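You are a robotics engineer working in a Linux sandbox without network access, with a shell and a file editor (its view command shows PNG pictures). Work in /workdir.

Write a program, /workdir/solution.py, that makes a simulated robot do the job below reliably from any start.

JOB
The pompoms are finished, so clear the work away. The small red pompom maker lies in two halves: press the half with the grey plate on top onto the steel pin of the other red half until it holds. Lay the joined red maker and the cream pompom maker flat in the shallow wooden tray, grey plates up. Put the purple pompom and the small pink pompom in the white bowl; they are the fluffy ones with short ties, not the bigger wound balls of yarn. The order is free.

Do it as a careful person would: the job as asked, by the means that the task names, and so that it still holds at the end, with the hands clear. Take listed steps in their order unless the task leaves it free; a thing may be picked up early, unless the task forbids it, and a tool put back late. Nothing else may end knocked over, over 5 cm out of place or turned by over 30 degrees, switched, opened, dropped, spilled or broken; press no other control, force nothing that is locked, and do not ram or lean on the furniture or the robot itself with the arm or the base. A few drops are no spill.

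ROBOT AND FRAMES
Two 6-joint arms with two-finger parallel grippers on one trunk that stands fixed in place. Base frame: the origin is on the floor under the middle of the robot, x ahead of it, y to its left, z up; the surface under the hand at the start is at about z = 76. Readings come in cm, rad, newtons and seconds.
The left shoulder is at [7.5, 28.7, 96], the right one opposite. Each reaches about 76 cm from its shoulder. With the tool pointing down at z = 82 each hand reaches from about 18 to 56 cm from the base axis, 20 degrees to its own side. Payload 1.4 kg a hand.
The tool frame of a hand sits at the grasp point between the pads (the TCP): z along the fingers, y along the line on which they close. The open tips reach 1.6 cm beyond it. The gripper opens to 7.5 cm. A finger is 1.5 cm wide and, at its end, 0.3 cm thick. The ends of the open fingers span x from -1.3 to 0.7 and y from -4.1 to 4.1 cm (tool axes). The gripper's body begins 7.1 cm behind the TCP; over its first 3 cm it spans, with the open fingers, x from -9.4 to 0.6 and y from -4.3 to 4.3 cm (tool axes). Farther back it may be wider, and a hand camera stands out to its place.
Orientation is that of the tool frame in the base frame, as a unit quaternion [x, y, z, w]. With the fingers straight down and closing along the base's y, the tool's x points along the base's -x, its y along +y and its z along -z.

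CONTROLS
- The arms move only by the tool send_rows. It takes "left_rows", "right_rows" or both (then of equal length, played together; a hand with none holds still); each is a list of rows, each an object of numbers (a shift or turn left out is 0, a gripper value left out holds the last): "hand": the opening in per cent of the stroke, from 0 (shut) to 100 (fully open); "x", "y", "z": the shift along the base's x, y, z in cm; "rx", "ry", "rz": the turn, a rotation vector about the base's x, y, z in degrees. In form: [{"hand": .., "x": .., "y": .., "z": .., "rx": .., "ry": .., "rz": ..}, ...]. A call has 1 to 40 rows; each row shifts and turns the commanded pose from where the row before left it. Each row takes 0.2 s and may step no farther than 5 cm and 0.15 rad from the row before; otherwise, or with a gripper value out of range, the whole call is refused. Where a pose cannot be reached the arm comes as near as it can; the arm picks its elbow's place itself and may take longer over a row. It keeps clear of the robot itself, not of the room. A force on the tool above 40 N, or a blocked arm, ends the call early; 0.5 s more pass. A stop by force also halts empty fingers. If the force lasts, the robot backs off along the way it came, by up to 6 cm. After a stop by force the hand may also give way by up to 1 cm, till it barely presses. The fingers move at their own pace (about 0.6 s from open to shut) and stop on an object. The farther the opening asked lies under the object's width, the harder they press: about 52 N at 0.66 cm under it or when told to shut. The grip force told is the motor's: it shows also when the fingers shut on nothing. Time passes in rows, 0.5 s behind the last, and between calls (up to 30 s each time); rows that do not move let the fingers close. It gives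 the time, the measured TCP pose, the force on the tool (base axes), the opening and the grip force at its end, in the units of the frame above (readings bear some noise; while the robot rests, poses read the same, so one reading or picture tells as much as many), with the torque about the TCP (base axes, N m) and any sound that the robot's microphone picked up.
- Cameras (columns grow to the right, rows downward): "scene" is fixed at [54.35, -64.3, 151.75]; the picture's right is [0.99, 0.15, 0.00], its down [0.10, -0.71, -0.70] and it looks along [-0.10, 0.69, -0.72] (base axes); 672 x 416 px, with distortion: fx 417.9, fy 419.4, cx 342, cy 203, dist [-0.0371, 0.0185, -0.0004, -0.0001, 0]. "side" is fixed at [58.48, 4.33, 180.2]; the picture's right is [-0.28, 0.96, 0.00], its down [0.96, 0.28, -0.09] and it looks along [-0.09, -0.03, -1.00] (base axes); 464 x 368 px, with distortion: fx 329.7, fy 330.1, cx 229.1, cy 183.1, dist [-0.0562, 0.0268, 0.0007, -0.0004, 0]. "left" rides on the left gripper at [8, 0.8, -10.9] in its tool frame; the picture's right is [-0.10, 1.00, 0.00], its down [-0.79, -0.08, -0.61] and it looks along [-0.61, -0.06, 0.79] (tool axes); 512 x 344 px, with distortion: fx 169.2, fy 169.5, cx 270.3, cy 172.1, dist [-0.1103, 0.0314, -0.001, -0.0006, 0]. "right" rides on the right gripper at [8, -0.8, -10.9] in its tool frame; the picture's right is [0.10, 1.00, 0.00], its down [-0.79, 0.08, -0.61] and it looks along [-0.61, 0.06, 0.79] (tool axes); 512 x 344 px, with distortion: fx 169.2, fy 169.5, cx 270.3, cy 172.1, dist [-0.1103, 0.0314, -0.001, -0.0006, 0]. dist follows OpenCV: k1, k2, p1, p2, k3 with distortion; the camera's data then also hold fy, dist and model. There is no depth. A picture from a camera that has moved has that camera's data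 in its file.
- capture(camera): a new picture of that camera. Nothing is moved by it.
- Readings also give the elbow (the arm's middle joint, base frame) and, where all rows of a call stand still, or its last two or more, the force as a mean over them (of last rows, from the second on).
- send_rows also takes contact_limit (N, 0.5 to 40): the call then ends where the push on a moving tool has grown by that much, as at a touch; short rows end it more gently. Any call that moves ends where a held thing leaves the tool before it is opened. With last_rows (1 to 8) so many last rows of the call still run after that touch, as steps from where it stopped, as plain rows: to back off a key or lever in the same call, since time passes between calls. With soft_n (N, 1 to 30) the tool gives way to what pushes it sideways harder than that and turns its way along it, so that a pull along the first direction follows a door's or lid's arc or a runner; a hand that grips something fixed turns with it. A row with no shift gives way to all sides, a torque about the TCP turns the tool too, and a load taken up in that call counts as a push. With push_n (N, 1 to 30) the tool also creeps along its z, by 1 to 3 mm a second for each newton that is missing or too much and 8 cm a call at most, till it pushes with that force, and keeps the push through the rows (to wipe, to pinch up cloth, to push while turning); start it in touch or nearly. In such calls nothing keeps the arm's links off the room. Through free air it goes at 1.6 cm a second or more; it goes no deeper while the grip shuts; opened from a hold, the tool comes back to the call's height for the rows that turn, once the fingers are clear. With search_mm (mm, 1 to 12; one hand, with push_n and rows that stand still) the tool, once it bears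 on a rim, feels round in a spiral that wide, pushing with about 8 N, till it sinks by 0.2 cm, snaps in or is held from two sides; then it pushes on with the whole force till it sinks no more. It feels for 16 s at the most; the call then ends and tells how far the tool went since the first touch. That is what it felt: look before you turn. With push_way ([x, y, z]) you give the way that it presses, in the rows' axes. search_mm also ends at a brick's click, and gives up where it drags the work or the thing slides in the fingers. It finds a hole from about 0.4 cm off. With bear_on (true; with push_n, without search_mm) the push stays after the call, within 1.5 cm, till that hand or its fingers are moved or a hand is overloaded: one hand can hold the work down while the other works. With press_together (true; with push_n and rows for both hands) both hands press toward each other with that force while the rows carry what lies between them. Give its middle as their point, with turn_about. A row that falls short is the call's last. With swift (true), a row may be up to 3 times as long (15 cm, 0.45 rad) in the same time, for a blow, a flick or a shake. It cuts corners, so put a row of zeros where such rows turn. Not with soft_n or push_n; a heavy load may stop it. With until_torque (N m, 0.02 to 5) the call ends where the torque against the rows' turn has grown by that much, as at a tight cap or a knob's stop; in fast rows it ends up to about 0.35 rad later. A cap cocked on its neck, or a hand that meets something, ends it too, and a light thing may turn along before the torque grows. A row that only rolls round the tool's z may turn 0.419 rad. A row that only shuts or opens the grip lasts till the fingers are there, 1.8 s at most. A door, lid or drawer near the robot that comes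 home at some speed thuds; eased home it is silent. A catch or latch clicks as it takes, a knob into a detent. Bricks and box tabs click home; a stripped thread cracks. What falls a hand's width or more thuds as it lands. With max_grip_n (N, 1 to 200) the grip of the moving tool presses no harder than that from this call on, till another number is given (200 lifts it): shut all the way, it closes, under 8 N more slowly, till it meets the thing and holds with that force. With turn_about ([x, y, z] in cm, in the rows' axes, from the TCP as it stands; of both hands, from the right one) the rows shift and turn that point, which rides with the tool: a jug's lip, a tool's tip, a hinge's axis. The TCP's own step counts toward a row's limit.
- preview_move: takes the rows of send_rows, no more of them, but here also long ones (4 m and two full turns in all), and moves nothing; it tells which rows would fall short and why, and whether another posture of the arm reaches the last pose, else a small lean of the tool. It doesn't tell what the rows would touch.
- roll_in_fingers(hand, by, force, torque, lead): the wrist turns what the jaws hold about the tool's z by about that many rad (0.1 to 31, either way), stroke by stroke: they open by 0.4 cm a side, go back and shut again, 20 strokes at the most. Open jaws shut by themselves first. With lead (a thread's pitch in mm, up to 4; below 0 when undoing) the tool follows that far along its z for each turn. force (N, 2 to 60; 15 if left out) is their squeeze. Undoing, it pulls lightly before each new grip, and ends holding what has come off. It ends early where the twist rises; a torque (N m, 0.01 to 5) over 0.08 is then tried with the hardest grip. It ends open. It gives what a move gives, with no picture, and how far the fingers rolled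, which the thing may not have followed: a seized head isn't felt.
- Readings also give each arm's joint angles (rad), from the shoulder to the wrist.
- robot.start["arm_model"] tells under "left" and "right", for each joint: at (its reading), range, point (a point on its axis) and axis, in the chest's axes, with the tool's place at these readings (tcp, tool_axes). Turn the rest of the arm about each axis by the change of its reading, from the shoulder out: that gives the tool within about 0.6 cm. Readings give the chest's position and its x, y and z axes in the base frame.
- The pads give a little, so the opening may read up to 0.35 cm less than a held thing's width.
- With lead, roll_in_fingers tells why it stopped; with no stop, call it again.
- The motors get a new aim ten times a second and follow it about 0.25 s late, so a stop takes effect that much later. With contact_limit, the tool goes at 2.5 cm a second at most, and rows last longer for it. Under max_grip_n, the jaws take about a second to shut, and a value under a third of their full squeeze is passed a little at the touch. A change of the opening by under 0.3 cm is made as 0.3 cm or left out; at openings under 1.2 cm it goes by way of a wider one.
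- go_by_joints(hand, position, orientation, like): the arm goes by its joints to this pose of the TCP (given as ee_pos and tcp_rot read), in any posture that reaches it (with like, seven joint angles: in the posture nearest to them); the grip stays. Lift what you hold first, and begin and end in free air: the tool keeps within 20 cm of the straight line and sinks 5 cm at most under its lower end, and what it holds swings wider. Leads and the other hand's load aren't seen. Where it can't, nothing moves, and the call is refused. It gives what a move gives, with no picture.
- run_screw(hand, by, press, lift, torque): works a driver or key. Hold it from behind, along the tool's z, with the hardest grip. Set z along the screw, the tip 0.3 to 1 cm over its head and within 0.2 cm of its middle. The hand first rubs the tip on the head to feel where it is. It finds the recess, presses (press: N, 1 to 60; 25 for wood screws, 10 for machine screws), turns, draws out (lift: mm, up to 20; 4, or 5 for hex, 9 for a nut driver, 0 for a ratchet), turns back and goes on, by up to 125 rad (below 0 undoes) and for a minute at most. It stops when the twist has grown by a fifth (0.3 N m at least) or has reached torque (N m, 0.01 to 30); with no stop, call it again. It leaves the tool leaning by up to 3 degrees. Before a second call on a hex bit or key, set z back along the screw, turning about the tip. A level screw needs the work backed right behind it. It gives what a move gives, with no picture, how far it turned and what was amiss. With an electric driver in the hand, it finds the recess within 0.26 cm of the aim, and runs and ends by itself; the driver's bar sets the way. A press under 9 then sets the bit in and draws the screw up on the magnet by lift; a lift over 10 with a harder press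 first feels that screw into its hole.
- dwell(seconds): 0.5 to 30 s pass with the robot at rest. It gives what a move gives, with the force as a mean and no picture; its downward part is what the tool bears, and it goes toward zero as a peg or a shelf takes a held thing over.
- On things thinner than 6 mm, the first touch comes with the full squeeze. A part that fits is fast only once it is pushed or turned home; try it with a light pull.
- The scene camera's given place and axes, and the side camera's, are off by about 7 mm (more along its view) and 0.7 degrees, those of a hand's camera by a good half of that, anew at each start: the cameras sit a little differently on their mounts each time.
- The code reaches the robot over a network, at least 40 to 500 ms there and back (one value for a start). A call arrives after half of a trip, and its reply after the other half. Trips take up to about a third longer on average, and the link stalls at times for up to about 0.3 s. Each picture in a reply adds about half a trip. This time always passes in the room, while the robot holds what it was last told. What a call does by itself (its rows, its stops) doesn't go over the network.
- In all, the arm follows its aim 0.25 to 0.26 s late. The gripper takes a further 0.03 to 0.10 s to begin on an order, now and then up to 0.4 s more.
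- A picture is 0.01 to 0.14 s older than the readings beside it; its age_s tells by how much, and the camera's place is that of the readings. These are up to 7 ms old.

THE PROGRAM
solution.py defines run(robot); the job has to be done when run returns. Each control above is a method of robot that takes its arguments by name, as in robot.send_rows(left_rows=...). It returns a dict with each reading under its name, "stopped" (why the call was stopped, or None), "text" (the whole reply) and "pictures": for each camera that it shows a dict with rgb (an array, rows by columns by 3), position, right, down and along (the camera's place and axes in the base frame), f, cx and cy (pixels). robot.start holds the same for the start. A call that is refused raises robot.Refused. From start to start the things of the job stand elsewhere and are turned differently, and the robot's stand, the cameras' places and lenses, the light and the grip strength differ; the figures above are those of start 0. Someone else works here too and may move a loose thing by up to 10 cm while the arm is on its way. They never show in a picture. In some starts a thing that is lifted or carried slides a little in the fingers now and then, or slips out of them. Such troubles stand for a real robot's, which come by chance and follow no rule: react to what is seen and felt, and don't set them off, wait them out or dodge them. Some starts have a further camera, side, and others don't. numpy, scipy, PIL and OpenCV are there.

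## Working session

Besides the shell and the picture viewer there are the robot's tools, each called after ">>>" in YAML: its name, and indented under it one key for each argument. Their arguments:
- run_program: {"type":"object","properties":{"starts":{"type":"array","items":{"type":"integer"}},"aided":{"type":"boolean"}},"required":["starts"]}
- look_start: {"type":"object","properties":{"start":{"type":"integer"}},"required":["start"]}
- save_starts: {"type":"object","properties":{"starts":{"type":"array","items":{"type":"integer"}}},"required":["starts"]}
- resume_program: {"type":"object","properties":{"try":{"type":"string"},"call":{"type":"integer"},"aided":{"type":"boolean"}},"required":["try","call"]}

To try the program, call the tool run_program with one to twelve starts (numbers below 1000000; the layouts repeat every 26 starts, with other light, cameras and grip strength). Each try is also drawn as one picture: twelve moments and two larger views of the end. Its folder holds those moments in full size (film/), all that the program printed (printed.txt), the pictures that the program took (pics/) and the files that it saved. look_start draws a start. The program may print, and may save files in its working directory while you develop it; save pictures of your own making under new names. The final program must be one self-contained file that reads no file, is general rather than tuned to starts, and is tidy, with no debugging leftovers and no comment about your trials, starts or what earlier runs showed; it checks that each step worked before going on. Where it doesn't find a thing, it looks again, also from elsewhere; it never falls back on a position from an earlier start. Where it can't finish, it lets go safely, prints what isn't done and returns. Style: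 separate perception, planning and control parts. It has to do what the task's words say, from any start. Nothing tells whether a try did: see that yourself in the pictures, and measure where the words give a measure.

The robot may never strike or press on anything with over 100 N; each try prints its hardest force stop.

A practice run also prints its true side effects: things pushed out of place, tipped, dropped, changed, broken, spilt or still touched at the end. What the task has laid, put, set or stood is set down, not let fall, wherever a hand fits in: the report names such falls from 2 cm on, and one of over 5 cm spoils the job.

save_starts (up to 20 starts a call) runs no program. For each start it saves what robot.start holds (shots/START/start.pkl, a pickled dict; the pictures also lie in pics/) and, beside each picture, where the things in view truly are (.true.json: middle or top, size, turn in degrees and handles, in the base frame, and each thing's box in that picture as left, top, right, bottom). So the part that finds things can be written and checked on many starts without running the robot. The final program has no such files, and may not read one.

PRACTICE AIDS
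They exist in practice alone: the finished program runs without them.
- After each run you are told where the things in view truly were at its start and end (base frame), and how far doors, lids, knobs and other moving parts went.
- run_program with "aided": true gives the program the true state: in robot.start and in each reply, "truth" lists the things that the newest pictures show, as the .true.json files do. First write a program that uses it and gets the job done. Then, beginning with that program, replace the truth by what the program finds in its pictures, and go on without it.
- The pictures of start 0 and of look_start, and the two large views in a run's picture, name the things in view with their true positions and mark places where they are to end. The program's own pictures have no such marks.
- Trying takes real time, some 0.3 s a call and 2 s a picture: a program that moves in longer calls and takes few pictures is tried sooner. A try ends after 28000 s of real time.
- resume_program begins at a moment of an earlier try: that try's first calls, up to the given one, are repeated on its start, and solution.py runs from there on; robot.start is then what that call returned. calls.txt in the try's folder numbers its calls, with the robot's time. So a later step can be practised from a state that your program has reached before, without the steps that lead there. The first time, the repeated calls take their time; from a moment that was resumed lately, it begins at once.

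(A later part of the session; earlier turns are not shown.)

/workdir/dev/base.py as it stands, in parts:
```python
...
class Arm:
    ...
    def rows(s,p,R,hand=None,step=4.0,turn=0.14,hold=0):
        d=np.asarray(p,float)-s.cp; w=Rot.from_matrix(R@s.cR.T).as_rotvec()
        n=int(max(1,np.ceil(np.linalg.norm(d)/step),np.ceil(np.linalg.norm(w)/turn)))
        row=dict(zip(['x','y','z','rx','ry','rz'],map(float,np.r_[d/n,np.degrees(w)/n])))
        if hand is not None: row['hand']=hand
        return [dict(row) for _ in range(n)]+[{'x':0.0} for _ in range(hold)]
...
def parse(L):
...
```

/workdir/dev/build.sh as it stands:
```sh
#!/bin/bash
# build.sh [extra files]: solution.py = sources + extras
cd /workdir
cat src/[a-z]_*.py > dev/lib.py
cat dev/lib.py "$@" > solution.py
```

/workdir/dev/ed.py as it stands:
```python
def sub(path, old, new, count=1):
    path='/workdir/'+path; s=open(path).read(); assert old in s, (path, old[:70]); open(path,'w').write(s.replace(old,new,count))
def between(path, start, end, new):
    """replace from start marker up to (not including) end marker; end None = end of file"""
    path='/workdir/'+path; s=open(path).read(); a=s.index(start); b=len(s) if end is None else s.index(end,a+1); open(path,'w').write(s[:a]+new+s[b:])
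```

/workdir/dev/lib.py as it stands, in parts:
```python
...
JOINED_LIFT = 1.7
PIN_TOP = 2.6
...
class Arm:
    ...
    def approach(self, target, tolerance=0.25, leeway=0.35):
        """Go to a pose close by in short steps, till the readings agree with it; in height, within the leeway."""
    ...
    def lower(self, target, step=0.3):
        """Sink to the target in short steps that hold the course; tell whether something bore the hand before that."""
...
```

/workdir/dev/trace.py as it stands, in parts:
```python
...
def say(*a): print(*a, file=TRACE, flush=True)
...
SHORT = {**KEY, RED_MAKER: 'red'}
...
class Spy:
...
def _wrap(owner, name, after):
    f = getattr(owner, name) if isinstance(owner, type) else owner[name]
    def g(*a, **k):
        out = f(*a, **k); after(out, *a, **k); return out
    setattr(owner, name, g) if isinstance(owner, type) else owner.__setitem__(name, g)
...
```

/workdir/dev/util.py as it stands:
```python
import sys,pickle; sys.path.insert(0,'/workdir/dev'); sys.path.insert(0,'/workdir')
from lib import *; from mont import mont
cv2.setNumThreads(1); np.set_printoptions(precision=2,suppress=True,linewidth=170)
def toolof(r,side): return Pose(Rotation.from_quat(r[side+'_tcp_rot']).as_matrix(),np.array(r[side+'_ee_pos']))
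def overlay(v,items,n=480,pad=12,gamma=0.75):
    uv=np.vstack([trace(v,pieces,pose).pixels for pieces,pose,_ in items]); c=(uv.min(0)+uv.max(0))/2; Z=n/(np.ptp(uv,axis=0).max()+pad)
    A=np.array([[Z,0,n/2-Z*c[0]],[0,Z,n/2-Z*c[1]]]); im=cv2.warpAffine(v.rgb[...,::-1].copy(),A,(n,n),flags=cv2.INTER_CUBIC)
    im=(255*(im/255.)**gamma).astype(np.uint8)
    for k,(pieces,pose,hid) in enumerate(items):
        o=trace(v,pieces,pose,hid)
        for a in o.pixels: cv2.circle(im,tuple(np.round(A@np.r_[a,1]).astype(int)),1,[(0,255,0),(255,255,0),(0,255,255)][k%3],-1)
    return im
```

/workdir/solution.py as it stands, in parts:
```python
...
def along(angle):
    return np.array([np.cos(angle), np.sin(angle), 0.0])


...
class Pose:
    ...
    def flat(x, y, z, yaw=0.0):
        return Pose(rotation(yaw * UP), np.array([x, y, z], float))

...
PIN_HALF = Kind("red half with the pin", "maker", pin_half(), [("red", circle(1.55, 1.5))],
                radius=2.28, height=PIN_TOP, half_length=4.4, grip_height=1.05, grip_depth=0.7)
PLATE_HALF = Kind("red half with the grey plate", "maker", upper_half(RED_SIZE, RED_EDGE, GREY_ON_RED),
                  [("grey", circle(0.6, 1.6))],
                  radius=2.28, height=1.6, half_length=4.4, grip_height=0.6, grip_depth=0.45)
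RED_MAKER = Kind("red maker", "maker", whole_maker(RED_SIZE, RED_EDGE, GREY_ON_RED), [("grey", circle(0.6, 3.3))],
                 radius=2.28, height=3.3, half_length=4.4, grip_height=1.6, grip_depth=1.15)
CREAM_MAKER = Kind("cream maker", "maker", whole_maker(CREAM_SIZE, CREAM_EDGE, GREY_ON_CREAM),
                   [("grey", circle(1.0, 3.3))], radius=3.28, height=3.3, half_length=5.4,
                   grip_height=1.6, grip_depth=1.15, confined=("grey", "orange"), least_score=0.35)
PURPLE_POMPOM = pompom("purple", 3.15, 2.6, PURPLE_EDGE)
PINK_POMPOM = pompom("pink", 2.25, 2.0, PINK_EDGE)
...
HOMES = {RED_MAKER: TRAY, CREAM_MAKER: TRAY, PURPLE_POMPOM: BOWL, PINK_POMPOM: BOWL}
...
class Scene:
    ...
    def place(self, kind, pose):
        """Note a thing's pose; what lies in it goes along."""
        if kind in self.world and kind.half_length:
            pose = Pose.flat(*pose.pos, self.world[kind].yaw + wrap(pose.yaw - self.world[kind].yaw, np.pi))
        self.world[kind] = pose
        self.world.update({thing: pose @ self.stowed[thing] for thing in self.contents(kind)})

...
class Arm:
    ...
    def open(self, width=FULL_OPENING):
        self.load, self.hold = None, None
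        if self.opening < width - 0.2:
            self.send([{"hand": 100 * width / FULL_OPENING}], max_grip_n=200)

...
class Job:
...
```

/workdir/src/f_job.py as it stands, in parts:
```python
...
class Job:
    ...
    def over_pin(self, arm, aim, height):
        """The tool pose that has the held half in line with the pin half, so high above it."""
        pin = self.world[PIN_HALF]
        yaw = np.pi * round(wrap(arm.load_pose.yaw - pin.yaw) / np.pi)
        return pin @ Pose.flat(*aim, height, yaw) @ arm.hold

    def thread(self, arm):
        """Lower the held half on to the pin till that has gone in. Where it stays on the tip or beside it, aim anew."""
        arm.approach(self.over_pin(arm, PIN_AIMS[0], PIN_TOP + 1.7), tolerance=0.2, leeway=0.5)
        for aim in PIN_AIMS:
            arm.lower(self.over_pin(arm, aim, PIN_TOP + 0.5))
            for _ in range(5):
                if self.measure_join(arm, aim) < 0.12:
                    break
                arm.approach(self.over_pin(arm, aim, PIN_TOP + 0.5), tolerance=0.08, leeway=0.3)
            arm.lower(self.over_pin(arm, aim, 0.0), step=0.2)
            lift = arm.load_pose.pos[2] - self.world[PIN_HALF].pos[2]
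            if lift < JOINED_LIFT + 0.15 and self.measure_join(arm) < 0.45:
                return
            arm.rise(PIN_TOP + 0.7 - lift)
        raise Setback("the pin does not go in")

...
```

```bash
cd /workdir/dev; cat show.py | head -50; python3 show.py 023_start45 39 40 43; grep -n "pink" ../runs/023_start45/trace.txt | cut -c1-230 | head -20
```

```text
"""show.py run idx... : raw pictures (upright) side by side"""
from util import *
import glob
def load(run): return pickle.load(open(glob.glob(f'/workdir/runs/{run}*/log.pkl')[0],'rb'))
KINDS={'pin':PIN_HALF,'half':PLATE_HALF,'red':RED_MAKER,'cream':CREAM_MAKER,'tray':TRAY,'bowl':BOWL,'purple':PURPLE_POMPOM,'pink':PINK_POMPOM}
def viewof(e): return View(e['picture'],Pose(*e['tool'])@Pose(*e['mount']),Pose(*e['tool']),e['opening'],e.get('wood'),e.get('doubt',0.05)) if 'tool' in e else View(e['picture'],camera_pose(e['picture']))
if __name__=='__main__':
    L=load(sys.argv[1]); ims=[]
    for i in map(int,sys.argv[2:]):
        im=L[i]['picture']['rgb'][...,::-1].copy(); im=cv2.resize(im,(768,516),interpolation=cv2.INTER_CUBIC); cv2.putText(im,f'p{i}',(5,20),0,0.7,(0,255,0),2); ims.append(im)
    while len(ims)%2: ims.append(np.zeros_like(ims[0]))
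    cv2.imwrite('/workdir/v/s.png',np.vstack([np.hstack(ims[k:k+2]) for k in range(0,len(ims),2)]))
1:#4 p1 SURVEY tray:[32.8 25. ]e0.9 bowl:[ 66.  -26.6]e0.9 half:[ 40.9 -17.9]e0.9 pin:[34.7 -7.6]e0.9 cream:[57.   0.3] purple:[65.8 -6. ]e0.8 pink:[53.3 14.2]e0.8 {'scene': [0.0, 0.0], 'side': [0.0, 0.0]}
22:#94 p14 SURVEY tray:[32.6 25.2]e0.7 bowl:[ 66. -25.]e0.7 red:[30.   0.1]e1.8 cream:[57.3  2.5] purple:[65.8 -4.5]e0.7 pink:[53.4 15.7]e0.7 {'scene': [0.0, 0.0], 'side': [0.0, 1.5]}
35:#146 p22 SURVEY tray:[33.  25.7]e0.3 bowl:[ 66.  -24.7]e1.0 cream:[57.3  2.5] purple:[65.8 -4.1]e1.1 pink:[53.3 16.1]e1.1 {'scene': [0.0, 0.0], 'side': [0.0, 1.9]}
39:   #149 p23 nb  pink [53.26 17.95 76.56] d [-0.1  1.7  0.6] err [-0.  3.]
52:#209 p31 SURVEY tray:[32.9 25.8]e0.2 bowl:[ 66.  -24.4]e1.3 purple:[65.4 -3.5]e1.7 pink:[53.3 18. ]e3.0 {'scene': [0.0, 0.0], 'side': [-0.0, 2.2]}
64:#272 p38 SURVEY tray:[32.9 25.8]e0.2 bowl:[ 66.3 -25.4]e0.4 pink:[53.3 18. ]e3.0 {'scene': [0.0, 0.0], 'side': [-0.0, 2.0]}
65:ERRAND pink ('pink', 'direct')
66:   #275 p39 see pink 0.59 s1.0 [53.46 18.53 76.88] d [0.2 0.6 0.3] tilt [-0.2  0. ] err [0.2 3.5]
68:   #280 p40 see pink 0.87 s1.0 [52.13 16.73 78.1 ] d [-1.3 -1.8  1.2] tilt [ 0.4 -0.2] err [-1.2  1.7]
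69:   #280 SETBACK the pink pompom has moved
70:#287 p42 SURVEY tray:[32.9 25.8]e0.2 bowl:[ 66.3 -25.4]e0.4 pink:[52.1 16.7]e2.1 {'scene': [0.0, 0.0], 'side': [-0.0, 2.0]}
71:ERRAND pink ('pink', 'direct')
72:   #290 p43 see pink 0.90 s1.0 [52.46 16.05 78.29] d [ 0.3 -0.7  0.2] tilt [-0.2  0. ] err [-0.8  1.1]
74:   #296 p44 see pink 0.92 s1.0 [52.68 16.18 77.74] d [ 0.2  0.1 -0.5] tilt [-0.  0.] err [-0.6  1.2]
79:   #342 p47 nb  pink [ 64.63 -25.3   77.42] d [ 1.2  0.1 -4. ] err [2.4 1. ]
80:   #342 p47 inbowl pink [-2.2 -0.4  1.5] err [1.8 0.4]
81:   #342 CHECK ['pink'] True
89:   #352 p51 inbowl pink [-2.4 -0.4  1.5] err [1.5 0.7]
90:   #352 CHECK ['purple', 'pink'] True
```

View /workdir/v/s.png

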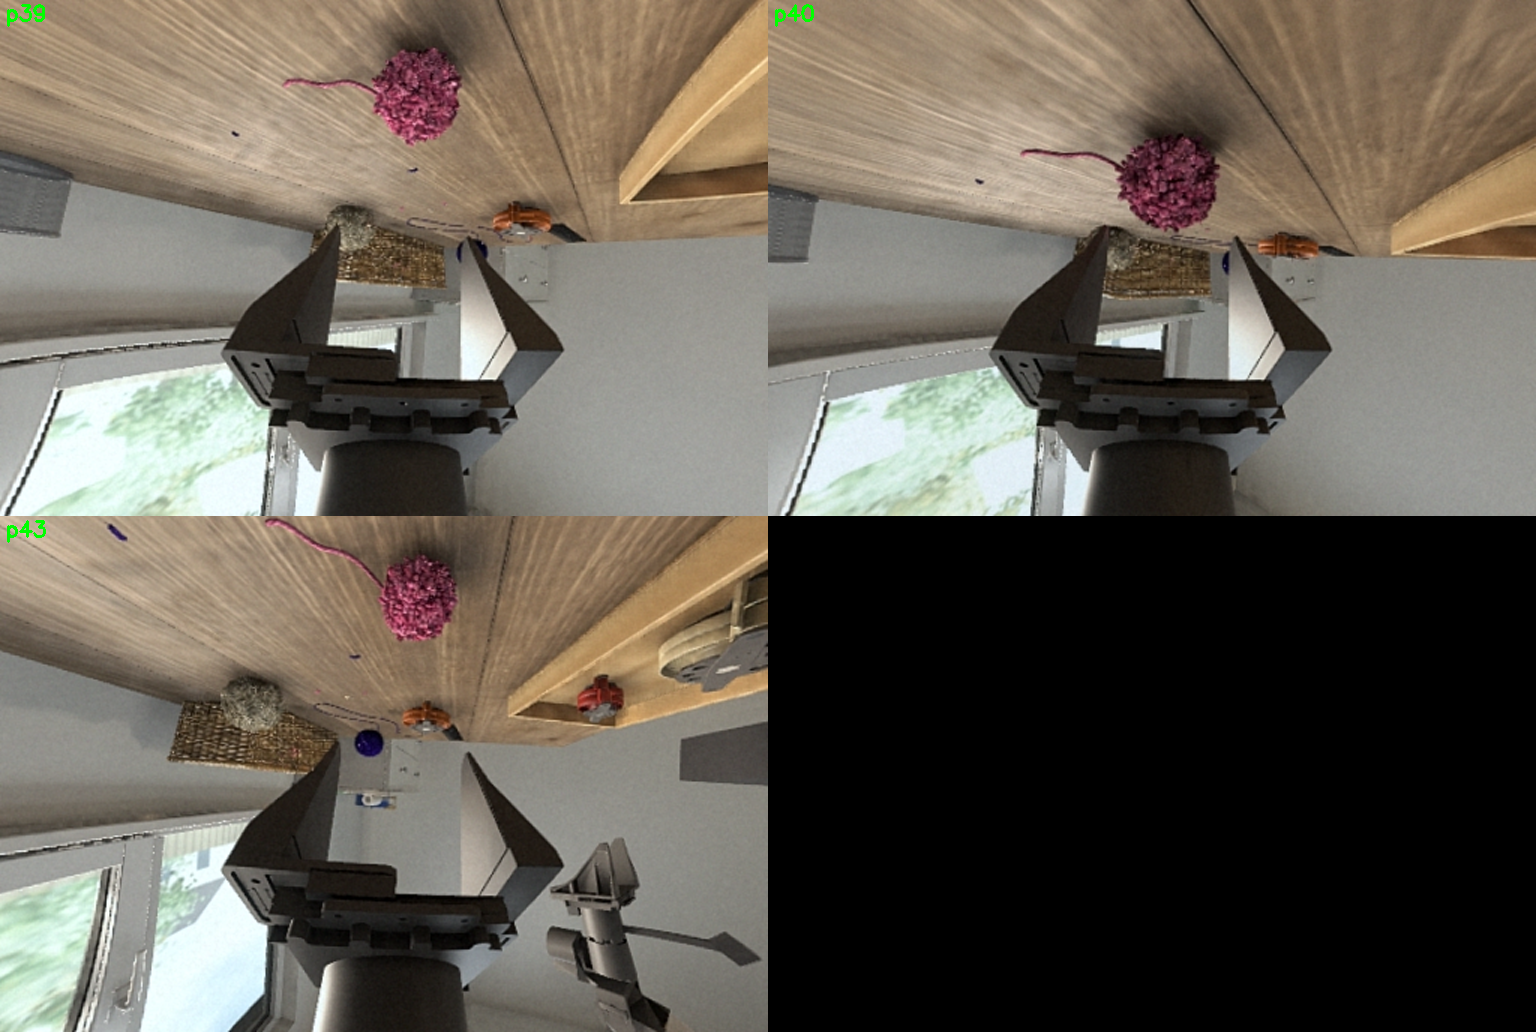

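```bash
cd /workdir; awk '$1>=48 && $1<=68' runs/023_start43/moves.txt | cut -c1-170; for r in runs/023_*; do echo $r $(grep -c beneath $r/trace.txt) $(grep "threaded\|pressed" $r/trace.txt | cut -c1-60 | tr '\n' ' '); done
```

```text
49 r approach<thread pos [27.11  4.09 80.9 ] lag [-0.13 -0.06 -0.46] [-0.5  0.5  0.4] F [2.4, 4.8, -0.9] w 4.49 58.1 t 87.7
50 r approach<thread pos [27.11  4.08 80.91] lag [-0.18  0.   -0.45] [-0.3  0.6  0.5] F [1.8, 3.7, -0.6] w 4.49 57.5 t 88.8
51 r approach<thread pos [27.21  4.02 80.89] lag [-0.13  0.01 -0.47] [-0.4  0.3  0.4] F [1.4, 3.5, -0.5] w 4.49 57.8 t 90.0
53 r lower<thread pos [27.25  4.01 80.8 ] lag [-0.07 -0.01 -0.17] [-0.2  0.1  0.3] F [1.5, 3.2, 0.9] w 4.49 58.3 t 92.0
54 r lower<thread pos [27.31  4.09 80.75] lag [0.04 0.06 0.05] [-0.  -0.1  0.5] F [-0.6, -1.2, 0.5] w 4.49 58.4 t 93.2
55 r lower<thread pos [27.23  4.03 80.62] lag [0.03 0.02 0.12] [ 0.1 -0.2  0.3] F [-3.4, -3.5, -0.1] w 4.49 58.1 t 94.3
56 r lower<thread pos [27.24  4.08 80.59] lag [0.07 0.07 0.29] [ 0.3 -0.5  0.3] F [-1.6, -1.8, 2.1] w 4.49 57.7 t 95.5
57 r lower<thread pos [27.17  4.18 80.52] lag [0.04 0.19 0.42] [ 0.5 -0.8  0.5] F [-3.2, -5.5, 1.5] w 4.49 57.4 t 96.6
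58 r lower<thread pos [27.27  4.1  80.45] lag [0.14 0.18 0.55] [ 0.7 -0.9  0.4] F [-0.1, 0.3, 2.6] w 4.49 58.5 t 97.8
59 r lower<thread pos [27.2   4.14 80.44] lag [0.12 0.26 0.74] [ 0.8 -1.   0.4] F [-2.3, -1.3, 3.1] w 4.49 57.7 t 99.0
60 r lower<thread pos [27.22  4.11 80.41] lag [0.16 0.28 0.91] [ 0.6 -0.9  0.3] F [-4.0, -5.1, 2.5] w 4.49 58.2 t 100.1
61 r lower<thread pos [27.24  4.13 80.41] lag [0.21 0.34 1.11] [ 0.5 -1.   0.3] F [-0.3, 0.1, 4.9] w 4.49 58.3 t 101.3
62 r lower<thread pos [27.24  4.14 80.39] lag [0.21 0.35 1.29] [ 0.5 -1.   0.3] F [-1.0, -1.4, 4.5] w 4.49 57.9 t 102.4
63 r lower<thread pos [27.27  4.1  80.35] lag [0.24 0.31 1.45] [ 0.6 -0.9  0.3] F [-3.9, -3.3, 5.9] w 4.49 57.6 t 103.6
64 r lower<thread pos [27.28  4.11 80.33] lag [0.25 0.32 1.63] [ 0.7 -1.   0.3] F [-1.2, -1.0, 8.3] w 4.49 58.4 t 104.8
65 r lower<thread pos [27.27  4.1  80.32] lag [0.24 0.31 1.82] [ 0.6 -0.9  0.3] F [-4.0, -4.8, 8.0] w 4.49 57.9 t 106.0
66 r rise<thread pos [26.79  3.38 81.1 ] lag [-0.24 -0.41 -0.85] [-1.2  0.5  0.3] F [-1.7, -1.3, -2.7] w 4.49 57.7 t 107.5
runs/023_start40 3 #107 threaded True [-0.14 0.01 1.69] #113 pressed snap=True z 79.45
runs/023_start41 13 #141 threaded True [-0.12 0.05 1.73] #149 pressed snap=True z 79.43
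runs/023_start42 3 #67 threaded True [-0.09 0.09 1.53] #72 pressed snap=True z 79.41
runs/023_start43 8 #165 threaded True [-0.03 0.05 1.39] #172 pressed snap=True z 79.6
runs/023_start44 3 #64 threaded True [-0.07 0.03 1.62] #72 pressed snap=True z 79.61
runs/023_start45 3 #62 threaded True [-0.13 0.14 1.54] #66 pressed snap=True z 79.56
runs/023_start46 5 #127 threaded True [-0. -0.02 1.54] #132 pressed snap=True z 79.28
runs/023_start47 3 #109 threaded True [ 0.01 -0.01 1.64] #116 pressed snap=True z 79.4
runs/023_start48 5 #74 threaded True [-0.07 -0.04 1.67] #80 pressed snap=True z 79.27
runs/023_start49 3 #67 threaded True [-0.03 0.01 1.66] #74 pressed snap=True z 79.43
runs/023_start50 4 #71 threaded True [-0.09 0.08 1.55] #76 pressed snap=True z 79.21
runs/023_start51 4 #116 threaded True [-0.07 0.02 1.83] #124 pressed snap=True z 79.38
```

```bash
cd /workdir; grep -n "PIN_TOP\b.*=\|JOINED_LIFT.*=" src/[ab]*.py; for s in 41 51 46 48; do echo == $s; grep -B40 "pressed snap" runs/023_start$s/trace.txt | grep "beneath\|lowered\|threaded\|see pin\|hold\|pressed" | tail -22 | cut -c1-170; done
```

```text
src/b_shapes.py:85:JOINED_LIFT = 1.7
src/b_shapes.py:86:PIN_TOP = 2.6
src/b_shapes.py:176:                radius=2.28, height=PIN_TOP, half_length=4.4, grip_height=1.05, grip_depth=0.7)
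== 41
   #29 p5 see pin 0.92 s0.8 [41.49 -7.17 75.89] d [-0.5  0.7  0. ] tilt [0.3 0.1] err [-0.   0.6]
   #40 p6 beneath 0.84 rel [-0.12  0.11  3.02] tilt [-0.1 -0.1] toolz 80.89 true [-0.1  0.1  3.2] tilt 2
   #43 p7 beneath 0.85 rel [-0.03  0.14  3.09] tilt [-0.1  0.1] toolz 80.94 true [0.  0.1 3.2] tilt 3
   #47 p8 beneath 0.79 rel [-0.09 -0.03  2.96] tilt [-0.  -0.1] toolz 80.68 true [ 0.  -0.1  2.9] tilt 3
   #58 lowered, borne True off [0.1  0.04 2.5 ] lag 1.9
   #59 lowered, borne False off [-0.79 -0.45  0.03] lag -0.8
   #60 p9 beneath 0.79 rel [-0.94 -0.49  3.11] tilt [ 0.1 -0.2] toolz 80.85 true [-0.7 -0.5  3.1] tilt 1
   #65 p10 beneath 0.83 rel [ 0.07 -0.02  3.1 ] tilt [0.  0.1] toolz 80.92 true [0.1 0.  3.1] tilt 3
   #79 lowered, borne True off [0.08 0.01 2.42] lag 2.0
   #80 lowered, borne False off [-0.74 -0.29 -0.09] lag -0.9
   #81 p11 beneath 0.78 rel [-0.57 -0.42  3.09] tilt [-0.1  0. ] toolz 80.83 true [-0.4 -0.4  3. ] tilt 1
   #91 p12 beneath 0.88 rel [ 0.47 -0.03  3.28] tilt [-0. -0.] toolz 81.13 true [0.5 0.  3.4] tilt 3
   #97 p13 beneath 0.88 rel [ 0.33 -0.    3.33] tilt [ 0.1 -0.1] toolz 81.22 true [0.4 0.  3.5] tilt 3
   #100 p14 beneath 0.87 rel [ 0.22 -0.11  3.07] tilt [ 0.2 -0. ] toolz 81.00 true [ 0.3 -0.1  3.2] tilt 3
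   #113 lowered, borne True off [-0.    0.01  2.32] lag 2.0
   #115 p15 beneath 0.83 rel [-0.31 -0.29  3.08] tilt [-0.  -0.1] toolz 80.98 true [-0.3 -0.4  3.2] tilt 1
   #118 p16 beneath 0.77 rel [-0.38 -0.05  3.1 ] tilt [ 0. -0.] toolz 80.99 true [-0.3 -0.1  3.2] tilt 2
   #121 p17 beneath 0.87 rel [-0.16  0.08  3.2 ] tilt [-0.1  0.1] toolz 81.11 true [-0.1  0.   3.3] tilt 3
   #140 lowered, borne True off [-0.03  0.07  1.56] lag 1.9
   #141 p18 beneath 0.78 rel [-0.11  0.07  1.73] tilt [-0.1  0. ] toolz 79.47 true [0.  0.1 1.8] tilt 1
   #141 threaded True [-0.12  0.05  1.73]
   #149 pressed snap=True z 79.43
== 51
   #26 p4 hold half [0.46 0.   2.08] d [-0.23  0.23  0.35] turn [ 0.9 -2.7 -1.7]
   #43 lowered, borne True off [0.25 0.08 0.86] lag 1.7
   #74 lowered, borne True off [ 0.   -0.02  0.1 ] lag 2.0
   #79 p11 hold half [-0.09 -0.02  1.89] d [ 0.01  0.09 -0.18] turn [ 0.2 -0.4  0.2]
   #81 p12 see pin 0.93 s0.8 [30.55  5.22 75.99] d [ 0.2 -0.1  0. ] tilt [-0.2  0.2] err [ 0.2 -0.1]
   #89 p13 beneath 0.73 rel [0.08 0.09 3.03] tilt [0.2 0.2] toolz 80.82 true [0.  0.  3.1] tilt 1
   #94 p14 beneath 0.71 rel [0.03 0.17 3.07] tilt [0.3 0.1] toolz 80.72 true [0.  0.1 3. ] tilt 1
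   #101 p15 beneath 0.73 rel [ 0.06 -0.03  3.13] tilt [0.3 0.5] toolz 80.81 true [ 0.  -0.1  3.1] tilt 1
   #115 lowered, borne True off [ 0.03 -0.02  1.77] lag 1.5
   #116 p16 beneath 0.70 rel [0.   0.08 1.83] tilt [-0.1  0. ] toolz 79.45 true [0.  0.  1.8] tilt 1
   #116 threaded True [-0.07  0.02  1.83]
   #124 pressed snap=True z 79.38
== 46
   #7 p2 see pin 0.79 s1.0 [45.46  0.89 76.34] d [0.1 2.6 0.3] tilt [-0.2  1.9] err [0.1 1.4]
   #12 p3 see pin 0.80 s1.0 [45.85 -0.26 75.76] d [ 0.4 -1.2 -0.6] tilt [-1.9 -0.8] err [0.5 0.2]
   #17 p4 see pin 0.81 s1.0 [45.46  0.94 76.27] d [-0.4  1.2  0.5] tilt [-0.3 -0.2] err [0.1 1.4]
   #22 p5 see pin 0.75 s1.0 [45.42  0.57 76.17] d [-0.  -0.4 -0.1] tilt [-1.2  0.6] err [0.  1.1]
   #25 p6 see pin 0.71 s1.0 [45.58  0.27 76.21] d [ 0.2 -0.3  0. ] tilt [-1. -0.] err [0.2 0.8]
   #27 p7 see pin 0.72 s1.0 [45.64  0.29 76.33] d [0.1 0.  0.1] tilt [-0.4  0.2] err [0.2 0.8]
   #42 p8 hold pin [0.08 0.02 1.94] d [ 0.05 -0.01  0.13] turn [-0.9  0.5  0.2]
   #58 lowered, borne True off [ 0.08 -0.01  1.47] lag 1.8
   #88 p15 hold half [-0.3   0.01  1.91] d [-0.06  0.11  0.14] turn [-0.5 -0.3  0.3]
   #90 p16 see pin 0.95 s0.8 [38.78 -8.79 75.84] d [-1.   0.4 -0.2] tilt [0.  0.3] err [-0.4  1.2]
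   #101 p17 beneath 0.79 rel [-0.08  0.33  2.99] tilt [ 0.  -0.1] toolz 80.77 true [-0.2  0.4  3.2] tilt 2
   #108 p18 beneath 0.75 rel [-0.11  0.18  2.92] tilt [-0.1 -0.1] toolz 80.74 true [-0.2  0.2  3.1] tilt 2
   #110 p19 beneath 0.78 rel [-0.11  0.12  3.01] tilt [-0.1 -0.1] toolz 80.74 true [-0.1  0.1  3.1] tilt 2
   #112 p20 beneath 0.72 rel [-0.04  0.04  2.9 ] tilt [ 0.1 -0.2] toolz 80.64 true [0.  0.1 3. ] tilt 2
   #126 lowered, borne True off [0.09 0.04 1.55] lag 1.8
   #127 p21 beneath 0.75 rel [ 0.01 -0.02  1.54] tilt [-0.   0.1] toolz 79.29 true [0.  0.  1.8] tilt 2
   #127 threaded True [-0.   -0.02  1.54]
   #132 pressed snap=True z 79.28
== 48
   #22 lowered, borne True off [0.23 0.15 0.19] lag 1.3
   #26 p4 hold half [-0.37  0.01  1.91] d [-0.07  0.22 -0.02] turn [0.4 0.2 0.1]
   #28 p5 see pin 0.93 s0.8 [ 44.12 -14.89  75.85] d [-0.7  0.1  0.3] tilt [-0.1  0.3] err [-0.2 -0.4]
   #37 p6 beneath 0.83 rel [-0.18  0.07  2.95] tilt [ 0.1 -0.1] toolz 80.76 true [-0.2  0.   3.2] tilt 2
   #40 p7 beneath 0.81 rel [-0.09 -0.01  2.89] tilt [-0.1 -0. ] toolz 80.64 true [-0.1  0.   3. ] tilt 2
   #52 lowered, borne True off [0.18 0.04 2.39] lag 2.0
   #54 lowered, borne False off [-0.33 -0.16 -0.13] lag -0.5
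   #55 p8 beneath 0.77 rel [-0.34 -0.2   2.99] tilt [-0. -0.] toolz 80.72 true [-0.3 -0.2  3.1] tilt 2
   #57 p9 beneath 0.80 rel [-0.05 -0.09  2.97] tilt [-0. -0.] toolz 80.66 true [ 0.  -0.1  3. ] tilt 2
   #73 lowered, borne True off [ 0.07 -0.    1.63] lag 1.8
   #74 p10 beneath 0.79 rel [ 0.   -0.07  1.67] tilt [ 0.1 -0.1] toolz 79.32 true [0.  0.  1.8] tilt 2
   #74 threaded True [-0.07 -0.04  1.67]
   #80 pressed snap=True z 79.27
```

```bash
cd /workdir; for r in runs/02[0-3]_*; do awk -v r=$r '/beneath/{b=1} /pressed|SETBACK|SURVEY/{b=0} b&&/lowered, borne True/{gsub(/[\[\]]/," "); printf "%s ", $8} /threaded/{printf "T "} END{print r}' $r/trace.txt; done
```

```text
1.35 T runs/020_start26
1.28 T runs/020_start27
1.38 T runs/020_start28
1.11 T runs/020_start29
2.15 1.33 T runs/020_start30
1.47 T runs/020_start31
1.29 T runs/020_start32
1.46 T runs/020_start33
1.25 T runs/020_start34
1.49 T runs/020_start35
1.52 T runs/020_start36
1.89 1.82 0.85 T runs/020_start37
1.36 T runs/022_start28
1.56 T runs/022_start33
2.34 1.56 T runs/022_start36
1.42 T runs/022_start37
1.64 T runs/022_start38
1.21 T runs/022_start39
1.61 T runs/023_start40
2.5 2.42 2.32 1.56 T runs/023_start41
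1.38 T runs/023_start42
2.27 1.32 T runs/023_start43
1.55 T runs/023_start44
1.42 T runs/023_start45
1.55 T runs/023_start46
1.59 T runs/023_start47
2.39 1.63 T runs/023_start48
1.56 T runs/023_start49
1.47 T runs/023_start50
1.77 T runs/023_start51awk: fatal: cannot open file `runs/021_start10/trace.txt' for reading: No such file or directory
```

```bash
cd /workdir/dev && python3 - <<EOF
from ed import *
sub('src/f_job.py', '''            arm.lower(self.over_pin(arm, aim, PIN_TOP + 0.5))
            for _ in range(5):''', '''            arm.lower(self.over_pin(arm, aim, PIN_TOP + 0.5))
            arm.approach(self.over_pin(arm, aim, PIN_TOP + 0.5), tolerance=0.2, leeway=0.3)
            for _ in range(5):''')
sub('src/f_job.py', 'lift < JOINED_LIFT + 0.15', 'lift < JOINED_LIFT + 0.25')
EOF
cd /workdir; sed -n 415,470p src/c_perception.py; sed -n 532,672p src/c_perception.py
```

```text
            for peak in top.peaks(np.max(responses, axis=0), 0.35, 4.0, 3)]


def search(view, kind, hidden_by=()):
    """All that may be this kind of thing in the picture."""
    if kind is TRAY:
        return [refind(view, kind, guess @ Pose.flat(x, 0, 0), hidden_by)
                for guess in tray_guesses(view) for x in (-3.0, 0.0, 3.0)]
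    yaws = np.arange(0, np.pi, np.pi / 15) if kind.form == "maker" else [0.0]
    guesses = blob_guesses(view, kind) + (ball_guesses(view, kind) if kind.form == "pompom" and view.tool else [])
    return [match_resting(view, kind, guess, yaws, hidden_by, wary=True) for guess in guesses]


def refind(view, kind, expected, hidden_by=()):
    """The thing at about its expected pose."""
    turns = np.radians([0, -3, 3, -7, 7, -13, 13]) if kind.half_length else np.zeros(1)
    return match_resting(view, kind, expected, expected.yaw + turns, hidden_by)


def find_near(view, kind, expected, hidden_by=()):
    """The thing in a hand's picture, where it is expected or where it has been moved to; None if it does not show."""
    best = refind(view, kind, expected, hidden_by)
    if best.score < (0.78 if kind in (TRAY, BOWL) else 0.55):
        others = search(view, kind, hidden_by)
        if kind in (TRAY, BOWL):
            others += [refind(view, kind, expected.shifted(distance * along(angle)), hidden_by)
                       for distance in (3.0, 7.5) for angle in np.radians(np.arange(0, 360, 45))]
        best = max([best] + [other for other in others if apart(other.pose, expected) < 18],
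                   key=lambda sighting: sighting.score)
        if kind.half_length:
            best.pose = Pose.flat(*best.pose.pos, expected.yaw + wrap(best.pose.yaw - expected.yaw, np.pi))
    return best if best.score > kind.least_score else None


def most_likely(views, kind, weight, least):
    """The place that the views agree on best, as the name of the steepest view that shows it well and the pose."""
    found = {name: search(view, kind) for name, view in views.items()}

    def backing(pose):
        return [max([other.score for other in others if apart(other.pose, pose) < 6], default=0.0)
                for others in found.values()]

    def worth(pose):
        return weight(pose) * (max(backing(pose)) + sum(backing(pose))) / 2

    def slant(pair):
        camera = views[pair[0]].camera
        return apart(camera, pair[1]) / (camera.pos[2] - TABLE_Z)

    best = max((sighting.pose for sightings in found.values() for sighting in sightings), key=worth, default=None)
    if best is None or worth(best) < least:
        return None, None
    return min([(name, sighting.pose) for name, sightings in found.items() for sighting in sightings
                if apart(sighting.pose, best) < 6 and sighting.score > 0.7 * max(backing(best))], key=slant)




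def without(world, *kinds):
    return {kind: pose for kind, pose in world.items() if kind not in kinds}


class Scene:
    """What is known of the things. A hand's close look counts first, and shows how far off the fixed cameras are."""

    def __init__(self, bases):
        self.bases = np.array(bases)
        self.things = [PLATE_HALF, PIN_HALF, CREAM_MAKER, PURPLE_POMPOM, PINK_POMPOM]
        self.joined = False
        self.world = {}
        self.stowed = {}
        self.seen_only_by = {}
        self.camera_errors = defaultdict(lambda: [np.zeros(3)])
        self.doubted = []
        self.bareness = None

    @property
    def loose(self):
        return [kind for kind in self.things if kind not in self.stowed]

    def contents(self, home):
        return [kind for kind in self.stowed if HOMES[kind] is home]

    def place(self, kind, pose):
        """Note a thing's pose; what lies in it goes along."""
        if kind in self.world and kind.half_length:
            pose = Pose.flat(*pose.pos, self.world[kind].yaw + wrap(pose.yaw - self.world[kind].yaw, np.pi))
        self.world[kind] = pose
        self.world.update({thing: pose @ self.stowed[thing] for thing in self.contents(kind)})

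    def merge_halves(self, pose, joined):
        """The halves have become the red maker, though they may as yet only lie on each other."""
        self.joined = joined
        for half in (PLATE_HALF, PIN_HALF):
            self.things.remove(half)
            self.world.pop(half, None)
            self.seen_only_by.pop(half, None)
        self.things.insert(0, RED_MAKER)
        self.world[RED_MAKER] = pose

    def part_halves(self, pose):
        """The red maker has turned out to be the plate half alone."""
        self.things[:1] = [PLATE_HALF, PIN_HALF]
        self.world.pop(RED_MAKER, None)
        self.seen_only_by.pop(RED_MAKER, None)
        self.world[PLATE_HALF] = pose

    def doubt(self, kind):
        self.doubted.append((kind, self.world[kind]))

    def credit(self, kind, pose):
        """How far to believe a sighting: less out of reach, far from the last one, or where a close look failed."""
        if kind.form == "maker" and any(apart(pose, self.world[thing]) < 3 for thing in self.contents(TRAY)):
            return 0.0
        distance = length((pose.pos - self.bases)[:, :2]).min()
        moved = apart(pose, self.world[kind]) if kind in self.world else 0.0
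        doubts = sum(other is kind and apart(pose, place) < 5 for other, place in self.doubted)
        return ramp(distance, 84, 74) * (1.0 if moved < 18 else 0.7) * 0.8 ** doubts

    def camera_error(self, name):
        return np.median(self.camera_errors[name], axis=0)

    def survey(self, pictures):
        """Take in the fixed cameras' pictures, and give the things that they do not show."""
        views = {name: View(picture, camera_pose(picture).shifted(self.camera_error(name)))
                 for name, picture in pictures.items()}
        self.bareness = bareness(views.values())
        missing = []
        for kind in [TRAY, BOWL] + self.loose:
            name, pose = most_likely(views, kind, partial(self.credit, kind), LEAST_SCORE)
            if name is None:
                missing.append(kind)
            elif kind in self.seen_only_by or self.has_moved(kind, pose, 2.0):
                self.place(kind, Pose.flat(*pose.pos[:2], TABLE_Z, pose.yaw))
                self.seen_only_by[kind] = name
        return missing

    def has_moved(self, kind, pose, distance):
        """Whether this pose is not the one that is known."""
        if kind not in self.world or apart(pose, self.world[kind]) > distance:
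            return True
        return kind.half_length > 0 and abs(wrap(pose.yaw - self.world[kind].yaw, np.pi)) > 0.2

    def discover(self, view, kind):
        """Look for a thing anywhere in a hand's picture, and tell whether it shows."""
        _, pose = most_likely({"hand": view}, kind, partial(self.credit, kind), kind.least_score)
        if pose is not None:
            self.place(kind, Pose.flat(*pose.pos[:2], TABLE_Z, pose.yaw))
        return pose is not None

    def correct(self, kind, pose):
        """Note a close look's pose, and shift by its news what only the same fixed camera has shown."""
        name = self.seen_only_by.pop(kind, None)
        if name and apart(pose, self.world[kind]) < 7:
            before = self.camera_error(name)
            self.camera_errors[name].append(before + (pose.pos - self.world[kind].pos) * [1, 1, 0])
            for other in [other for other, camera in self.seen_only_by.items() if camera == name]:
                self.place(other, self.world[other].shifted(self.camera_error(name) - before))
        self.place(kind, pose)

    def sight(self, view, kind, hidden_by=()):
        inside = [hull for thing in self.contents(kind) for hull in cover(view, thing, self.world[thing])]
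        return find_near(view, kind, self.world[kind], [*hidden_by, *inside])

    def sight_neighbours(self, view, known, hidden_by):
        """Correct the places of the things round the hand, other than those known, where it has a good view of them."""
        for kind, pose in without(self.world, *known, *self.stowed).items():
            steep = view.camera.pos[2] - TABLE_Z - kind.height > 0.25 * apart(view.camera, pose)
            if steep and apart(pose, view.tool) < 17 + max(kind.radius, kind.half_length):
                wide = kind in self.seen_only_by and kind is not TRAY
                sighting = self.sight(view, kind, hidden_by) if wide else refind(view, kind, pose, hidden_by)
                if sighting and sighting.score > 0.6 and sighting.seen_share > 0.65 and apart(sighting.pose, pose) < 12:
                    self.correct(kind, sighting.pose)

    def seems_home(self, kind):
        if kind not in HOMES:
            return False
        local = self.world[HOMES[kind]].inverse()(self.world[kind].pos)[:2]
        return (np.abs(local) < TRAY_INNER - 2).all() if HOMES[kind] is TRAY else length(local) < BOWL.radius

    def take_stock(self, view, kind):
        """Note whether the thing lies in its home as it should. The view has just shown that home and is level."""
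        home = self.world[HOMES[kind]]
        self.stowed.pop(kind, None)
        self.seen_only_by.pop(kind, None)
        if kind.form == "pompom":
            pose, flat = find_in_bowl(view, kind, home), True
        else:
            sighting = find_near(view, kind, self.world.get(kind, home))
            pose = sighting and sighting.pose
            flat = sighting and length(rotation_vector(sighting.turn)) < 0.14 and pose.pos[2] < home.pos[2] + 1.6
        if pose and is_half_only(kind, pose, home.pos[2] + TRAY_FLOOR):
            self.part_halves(pose.shifted(JOINED_LIFT * UP))
        elif pose:
            self.place(kind, pose)
            if flat and self.seems_home(kind):
                self.stowed[kind] = home.inverse() @ self.world[kind]
```

```bash
cd /workdir; sed -n 281,342p src/c_perception.py; sed -n 150,213p src/b_shapes.py; cat dev/nopress.py; ls dev
```

```text
def resting_prior(view, start):
    """A thing rests on the table, as far as the camera's place is known. A hand's camera errs about the fingertips."""
    foot, doubt = (start.pos, 0.2) if view.tool is None else (np.r_[view.tool.pos[:2], TABLE_Z + 0.3], 0.5)
    return lambda pose: np.r_[pose.normal[:2] / view.tilt_doubt, pose.normal @ (pose.pos - foot) / doubt,
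                              wrap(pose.yaw - start.yaw) / 0.5, (pose.pos - start.pos) / 3.0]


@dataclass
class Sighting:
    """A thing found in a picture. The turn about the fingertips, which set it upright, is a hand's error of tilt."""
    pose: Pose
    score: float
    seen_share: float
    turn: np.ndarray


def share_at(view, pixels, colour, hidden_by=(), unseen=1.0):
    seen = view.shows(pixels)
    for hull in hidden_by:
        seen &= hull.distance(pixels) > 1
    return colour_share(view.sample(pixels[seen]), colour).mean() if seen.any() else unseen


def colour_fit(view, kind, pose, hidden_by=()):
    """Whether the thing's colours are where they belong."""
    return np.prod([ramp(share_at(view, view.project(pose(points)), colour, hidden_by), 0.15, 0.55)
                    for colour, points in kind.swatches])


def confinement(view, kind, pose, hidden_by=()):
    """Whether the thing's colours end where it ends, unlike those of a bigger thing."""
    outline = trace(view, kind.shape, pose, hidden_by)
    beyond = outline.pixels + outline.normals * (0.4 * view.scale(pose.pos) + 0.8)
    return np.prod([ramp(share_at(view, beyond, colour, [*hidden_by, *cover(view, kind, pose)], 0.0), 0.6, 0.2)
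                    for colour in kind.confined])


def match_resting(view, kind, guess, yaws, hidden_by=(), wary=False):
    """The thing at about the guessed place. A wary match also rules out bigger things of the same colours."""
    fills_picture = kind in (TRAY, BOWL) and view.tool is not None
    if fills_picture:
        start, reaches = guess, (30, 24, 18, 12, 8, 5, 3, 2)
    else:
        start = align_roughly(view, kind, guess, 1.5, yaws, hidden_by)
        wide = np.clip(0.55 * view.scale(start.pos), 2.5, 8.0)
        reaches = (wide, 0.75 * wide + 0.5, 0.4 * wide + 1.2, 2.0, 2.0)
    roughness = 0.3 if kind.form == "pompom" else 0.12
    match = fit_outline(view, kind.shape, start, resting_prior(view, start), reaches, hidden_by, roughness)
    raw = match.pose
    turn = uprighting(raw.normal)
    level = raw.turned(turn, None if view.tool is None else view.tool.pos)
    plausible = ramp(raw.tilt, 0.3, 0.18) * np.interp(level.pos[2] - TABLE_Z, [-3.3, -2.3, 2.8, 3.8], [0, 1, 1, 0])
    seen_enough = ramp(match.seen_share, *((0.3, 0.9) if view.tool is None else (0.12, 0.35)))
    score = match.score * colour_fit(view, kind, raw, hidden_by) * seen_enough * plausible
    if wary:
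        score *= confinement(view, kind, raw, hidden_by)
    if fills_picture:
        score *= np.interp(match.weakest, [0.0, 0.35], [0.4, 1.0])
    yaw = 0.0 if kind.half_length == 0 else guess.yaw + wrap(level.yaw - guess.yaw, np.pi)
    return Sighting(Pose.flat(*level.pos, yaw), float(score), match.seen_share, turn)


    swatches: list
    radius: float
    height: float
    half_length: float = 0.0
    grip_height: float = 0.0
    grip_depth: float = 0.0
    confined: tuple = ()
    least_score: float = 0.45

    @property
    def middle(self):
        return self.grip_height * UP


def pompom(colour, radius, centre_z, edge):
    return Kind(f"{colour} pompom", "pompom", [Piece(ball(radius, centre_z), 0, edge)],
                [(colour, circle(radius / 2, centre_z))], radius, centre_z + radius,
                grip_height=centre_z, grip_depth=1.6, confined=(colour,), least_score=0.3)


TRAY_OUTER, TRAY_INNER, TRAY_FLOOR, TRAY_HEIGHT = np.array([13.0, 8.5]), np.array([12.4, 7.9]), 0.4, 3.0
BOWL_OUTSIDE = np.array([(3.0, 0.0), (4.6, 1.0), (6.1, 2.7), (7.1, 4.8), (7.5, 6.8)])
BOWL_INSIDE = np.array([(2.7, 0.8), (4.4, 1.5), (5.7, 2.9), (6.7, 4.9), (7.1, 6.8)])
BOWL_RIM = circle(*BOWL_OUTSIDE[-1], count=48)

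PIN_HALF = Kind("red half with the pin", "maker", pin_half(), [("red", circle(1.55, 1.5))],
                radius=2.28, height=PIN_TOP, half_length=4.4, grip_height=1.05, grip_depth=0.7)
PLATE_HALF = Kind("red half with the grey plate", "maker", upper_half(RED_SIZE, RED_EDGE, GREY_ON_RED),
                  [("grey", circle(0.6, 1.6))],
                  radius=2.28, height=1.6, half_length=4.4, grip_height=0.6, grip_depth=0.45)
RED_MAKER = Kind("red maker", "maker", whole_maker(RED_SIZE, RED_EDGE, GREY_ON_RED), [("grey", circle(0.6, 3.3))],
                 radius=2.28, height=3.3, half_length=4.4, grip_height=1.6, grip_depth=1.15)
CREAM_MAKER = Kind("cream maker", "maker", whole_maker(CREAM_SIZE, CREAM_EDGE, GREY_ON_CREAM),
                   [("grey", circle(1.0, 3.3))], radius=3.28, height=3.3, half_length=5.4,
                   grip_height=1.6, grip_depth=1.15, confined=("grey", "orange"), least_score=0.35)
PURPLE_POMPOM = pompom("purple", 3.15, 2.6, PURPLE_EDGE)
PINK_POMPOM = pompom("pink", 2.25, 2.0, PINK_EDGE)
BOWL = Kind("white bowl", "bowl",
            [Piece(lathe(BOWL_OUTSIDE, count=48), 0, WHITE_EDGE), Piece(BOWL_RIM, MARK, WHITE_RIM_EDGE)],
            [("grey", circle(6.0, 6.8))], radius=7.5, height=6.8, least_score=0.55)
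TRAY = Kind("wooden tray", "tray", tray_strips(), [("pale", circle(5.0, 1.5))],
            radius=TRAY_OUTER[1], height=TRAY_HEIGHT, half_length=TRAY_OUTER[0], least_score=0.55)
HOMES = {RED_MAKER: TRAY, CREAM_MAKER: TRAY, PURPLE_POMPOM: BOWL, PINK_POMPOM: BOWL}

# The hand, in its tool frame. A finger's sections are (z, least x, thickness); its straight edge lies at FINGER_EDGE.
FULL_OPENING = 7.5
FINGER_EDGE = 0.6
FINGER_SECTIONS = [(1.6, -0.6, 0.22), (0.0, -2.05, 0.5), (-1.0, -2.7, 0.68), (-2.0, -3.4, 1.08), (-4.0, -6.0, 1.93),
                   (-5.5, -9.4, 2.6)]
CAMERA_BOX = np.array([8.7, 0.0, -12.0])


def finger_solids(opening, sections=FINGER_SECTIONS):
    solids = []
    for side, pair in itertools.product((1, -1), zip(sections, sections[1:])):
        solids.append(np.array([[x, side * (opening / 2 + y), z] for z, least, thickness in pair
                                for x in (least, FINGER_EDGE) for y in (0.0, thickness)]))
    return solids


def hand_solids(opening):
    return finger_solids(opening) + [prism([(-9.4, -5.0), (-9.4, 5.0), (0.8, -5.0), (0.8, 5.0)], -5.2, -10.0)]



_pd = Arm.press_down
def _nopress(arm, most):
    return _pd(arm, most if arm.load is None else 0.0)
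Arm.press_down = _nopress
base.py
build.sh
cam.py
e1.py
e2.py
e3.py
e4.py
e5.py
ed.py
eng0.py
f1.py
f2.py
fing.py
lib.py
mont.py
names.py
nopress.py
shape.pkl
shape.py
show.py
t1.py
t10.py
t11.py
t12.py
t13.py
t14.py
t15.py
t16.py
t17.py
t18.py
t19.py
t2.py
t20.py
t21.py
t22.py
t23.py
t24.py
t25.py
t26.py
t27.py
t28.py
t29.py
t3.py
t30.py
t31.py
t32.py
t33.py
t34.py
t35.py
t36.py
t37.py
t38.py
t39.py
t4.py
t40.py
t41.py
t42.py
t43.py
t44.py
t45.py
t46.py
t47.py
t48.py
t5.py
t6.py
t7.py
t8.py
t9.py
trace.py
util.py
zoom.py
```

```bash
cd /workdir; cat > dev/faults.py <<'EOF'


# ---------------------------------------------------------------- dev: made-up faults, to exercise the recovery
import random
FAULTS = {}; RNG = [None]
def _plan_faults(job):
    RNG[0] = random.Random(int(1000 * sum(job.robot.start['left_ee_pos']) + 77 * sum(job.robot.start['right_ee_pos'])))
    for k in (PLATE_HALF, RED_MAKER, CREAM_MAKER, PURPLE_POMPOM, PINK_POMPOM):
        FAULTS[k] = RNG[0].choice(['drop', 'drop', 'moved', 'host'])
    say('FAULTS', {SHORT[k]: v for k, v in FAULTS.items()})
_wrap(Job, '__init__', lambda o, job, r: _plan_faults(job))
def _misplace(job, kind):
    p = job.world[kind]; a = RNG[0].uniform(0, 6.28); d = RNG[0].uniform(5, 10)
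    job.scene.seen_only_by.pop(kind, None)
    job.scene.place(kind, Pose.flat(*(p.pos + d * along(a)), p.yaw + RNG[0].uniform(-0.5, 0.5) * (kind.half_length > 0)))
    say('   FAULT believed elsewhere:', SHORT[kind], (d * along(a)).round(1))
def _chosen(errand, job, kind):
    if FAULTS.get(errand.kind) == 'moved': FAULTS.pop(errand.kind); _misplace(job, errand.kind)
_wrap(Job, 'choose', _chosen)
_carry = Job.carry
def _carried(job, arm, errand):
    if FAULTS.get(arm.load) == 'host' and not errand.taker:
        FAULTS.pop(arm.load); _misplace(job, HOMES.get(arm.load, PIN_HALF))
    return _carry(job, arm, errand)
Job.carry = _carried
_send = Spy.send_rows
def _slipping(s, **kw):
    side = 'left' if 'left_rows' in kw else 'right'; key = side + '_rows'; rows = kw[key]
    arm = JOB[0].arms[side] if JOB else None
    if arm and arm.load and FAULTS.get(arm.load) == 'drop' and len(rows) > 9:
        FAULTS.pop(arm.load)
        n = RNG[0].randint(2, len(rows) - 4)
        r = _send(s, **{key: rows[:n] + [{'hand': 100}]}, max_grip_n=200)
        say('   FAULT let fall:', SHORT[arm.load], f'after {n}/{len(rows)} rows at', r[side + '_ee_pos'])
        _send(s, **{key: [{'z': 2.5}, {'z': 2.5}]})
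        r = dict(_send(s, **{key: [{'hand': 0}, {'x': 0.0}]}))
        r['stopped'] = 'the held thing left the tool'
        return r
    return _send(s, **kw)
Spy.send_rows = _slipping
EOF
cat dev/trace.py dev/faults.py > /tmp/extra.py; dev/build.sh /tmp/extra.py; python3 -c "import ast;ast.parse(open('solution.py').read())"; python3 -c "import solution"; rm -f trace.txt moves.txt; ls
```

```text
dev
pics
runs
shots
solution.py
src
start0
truth.py
v
```

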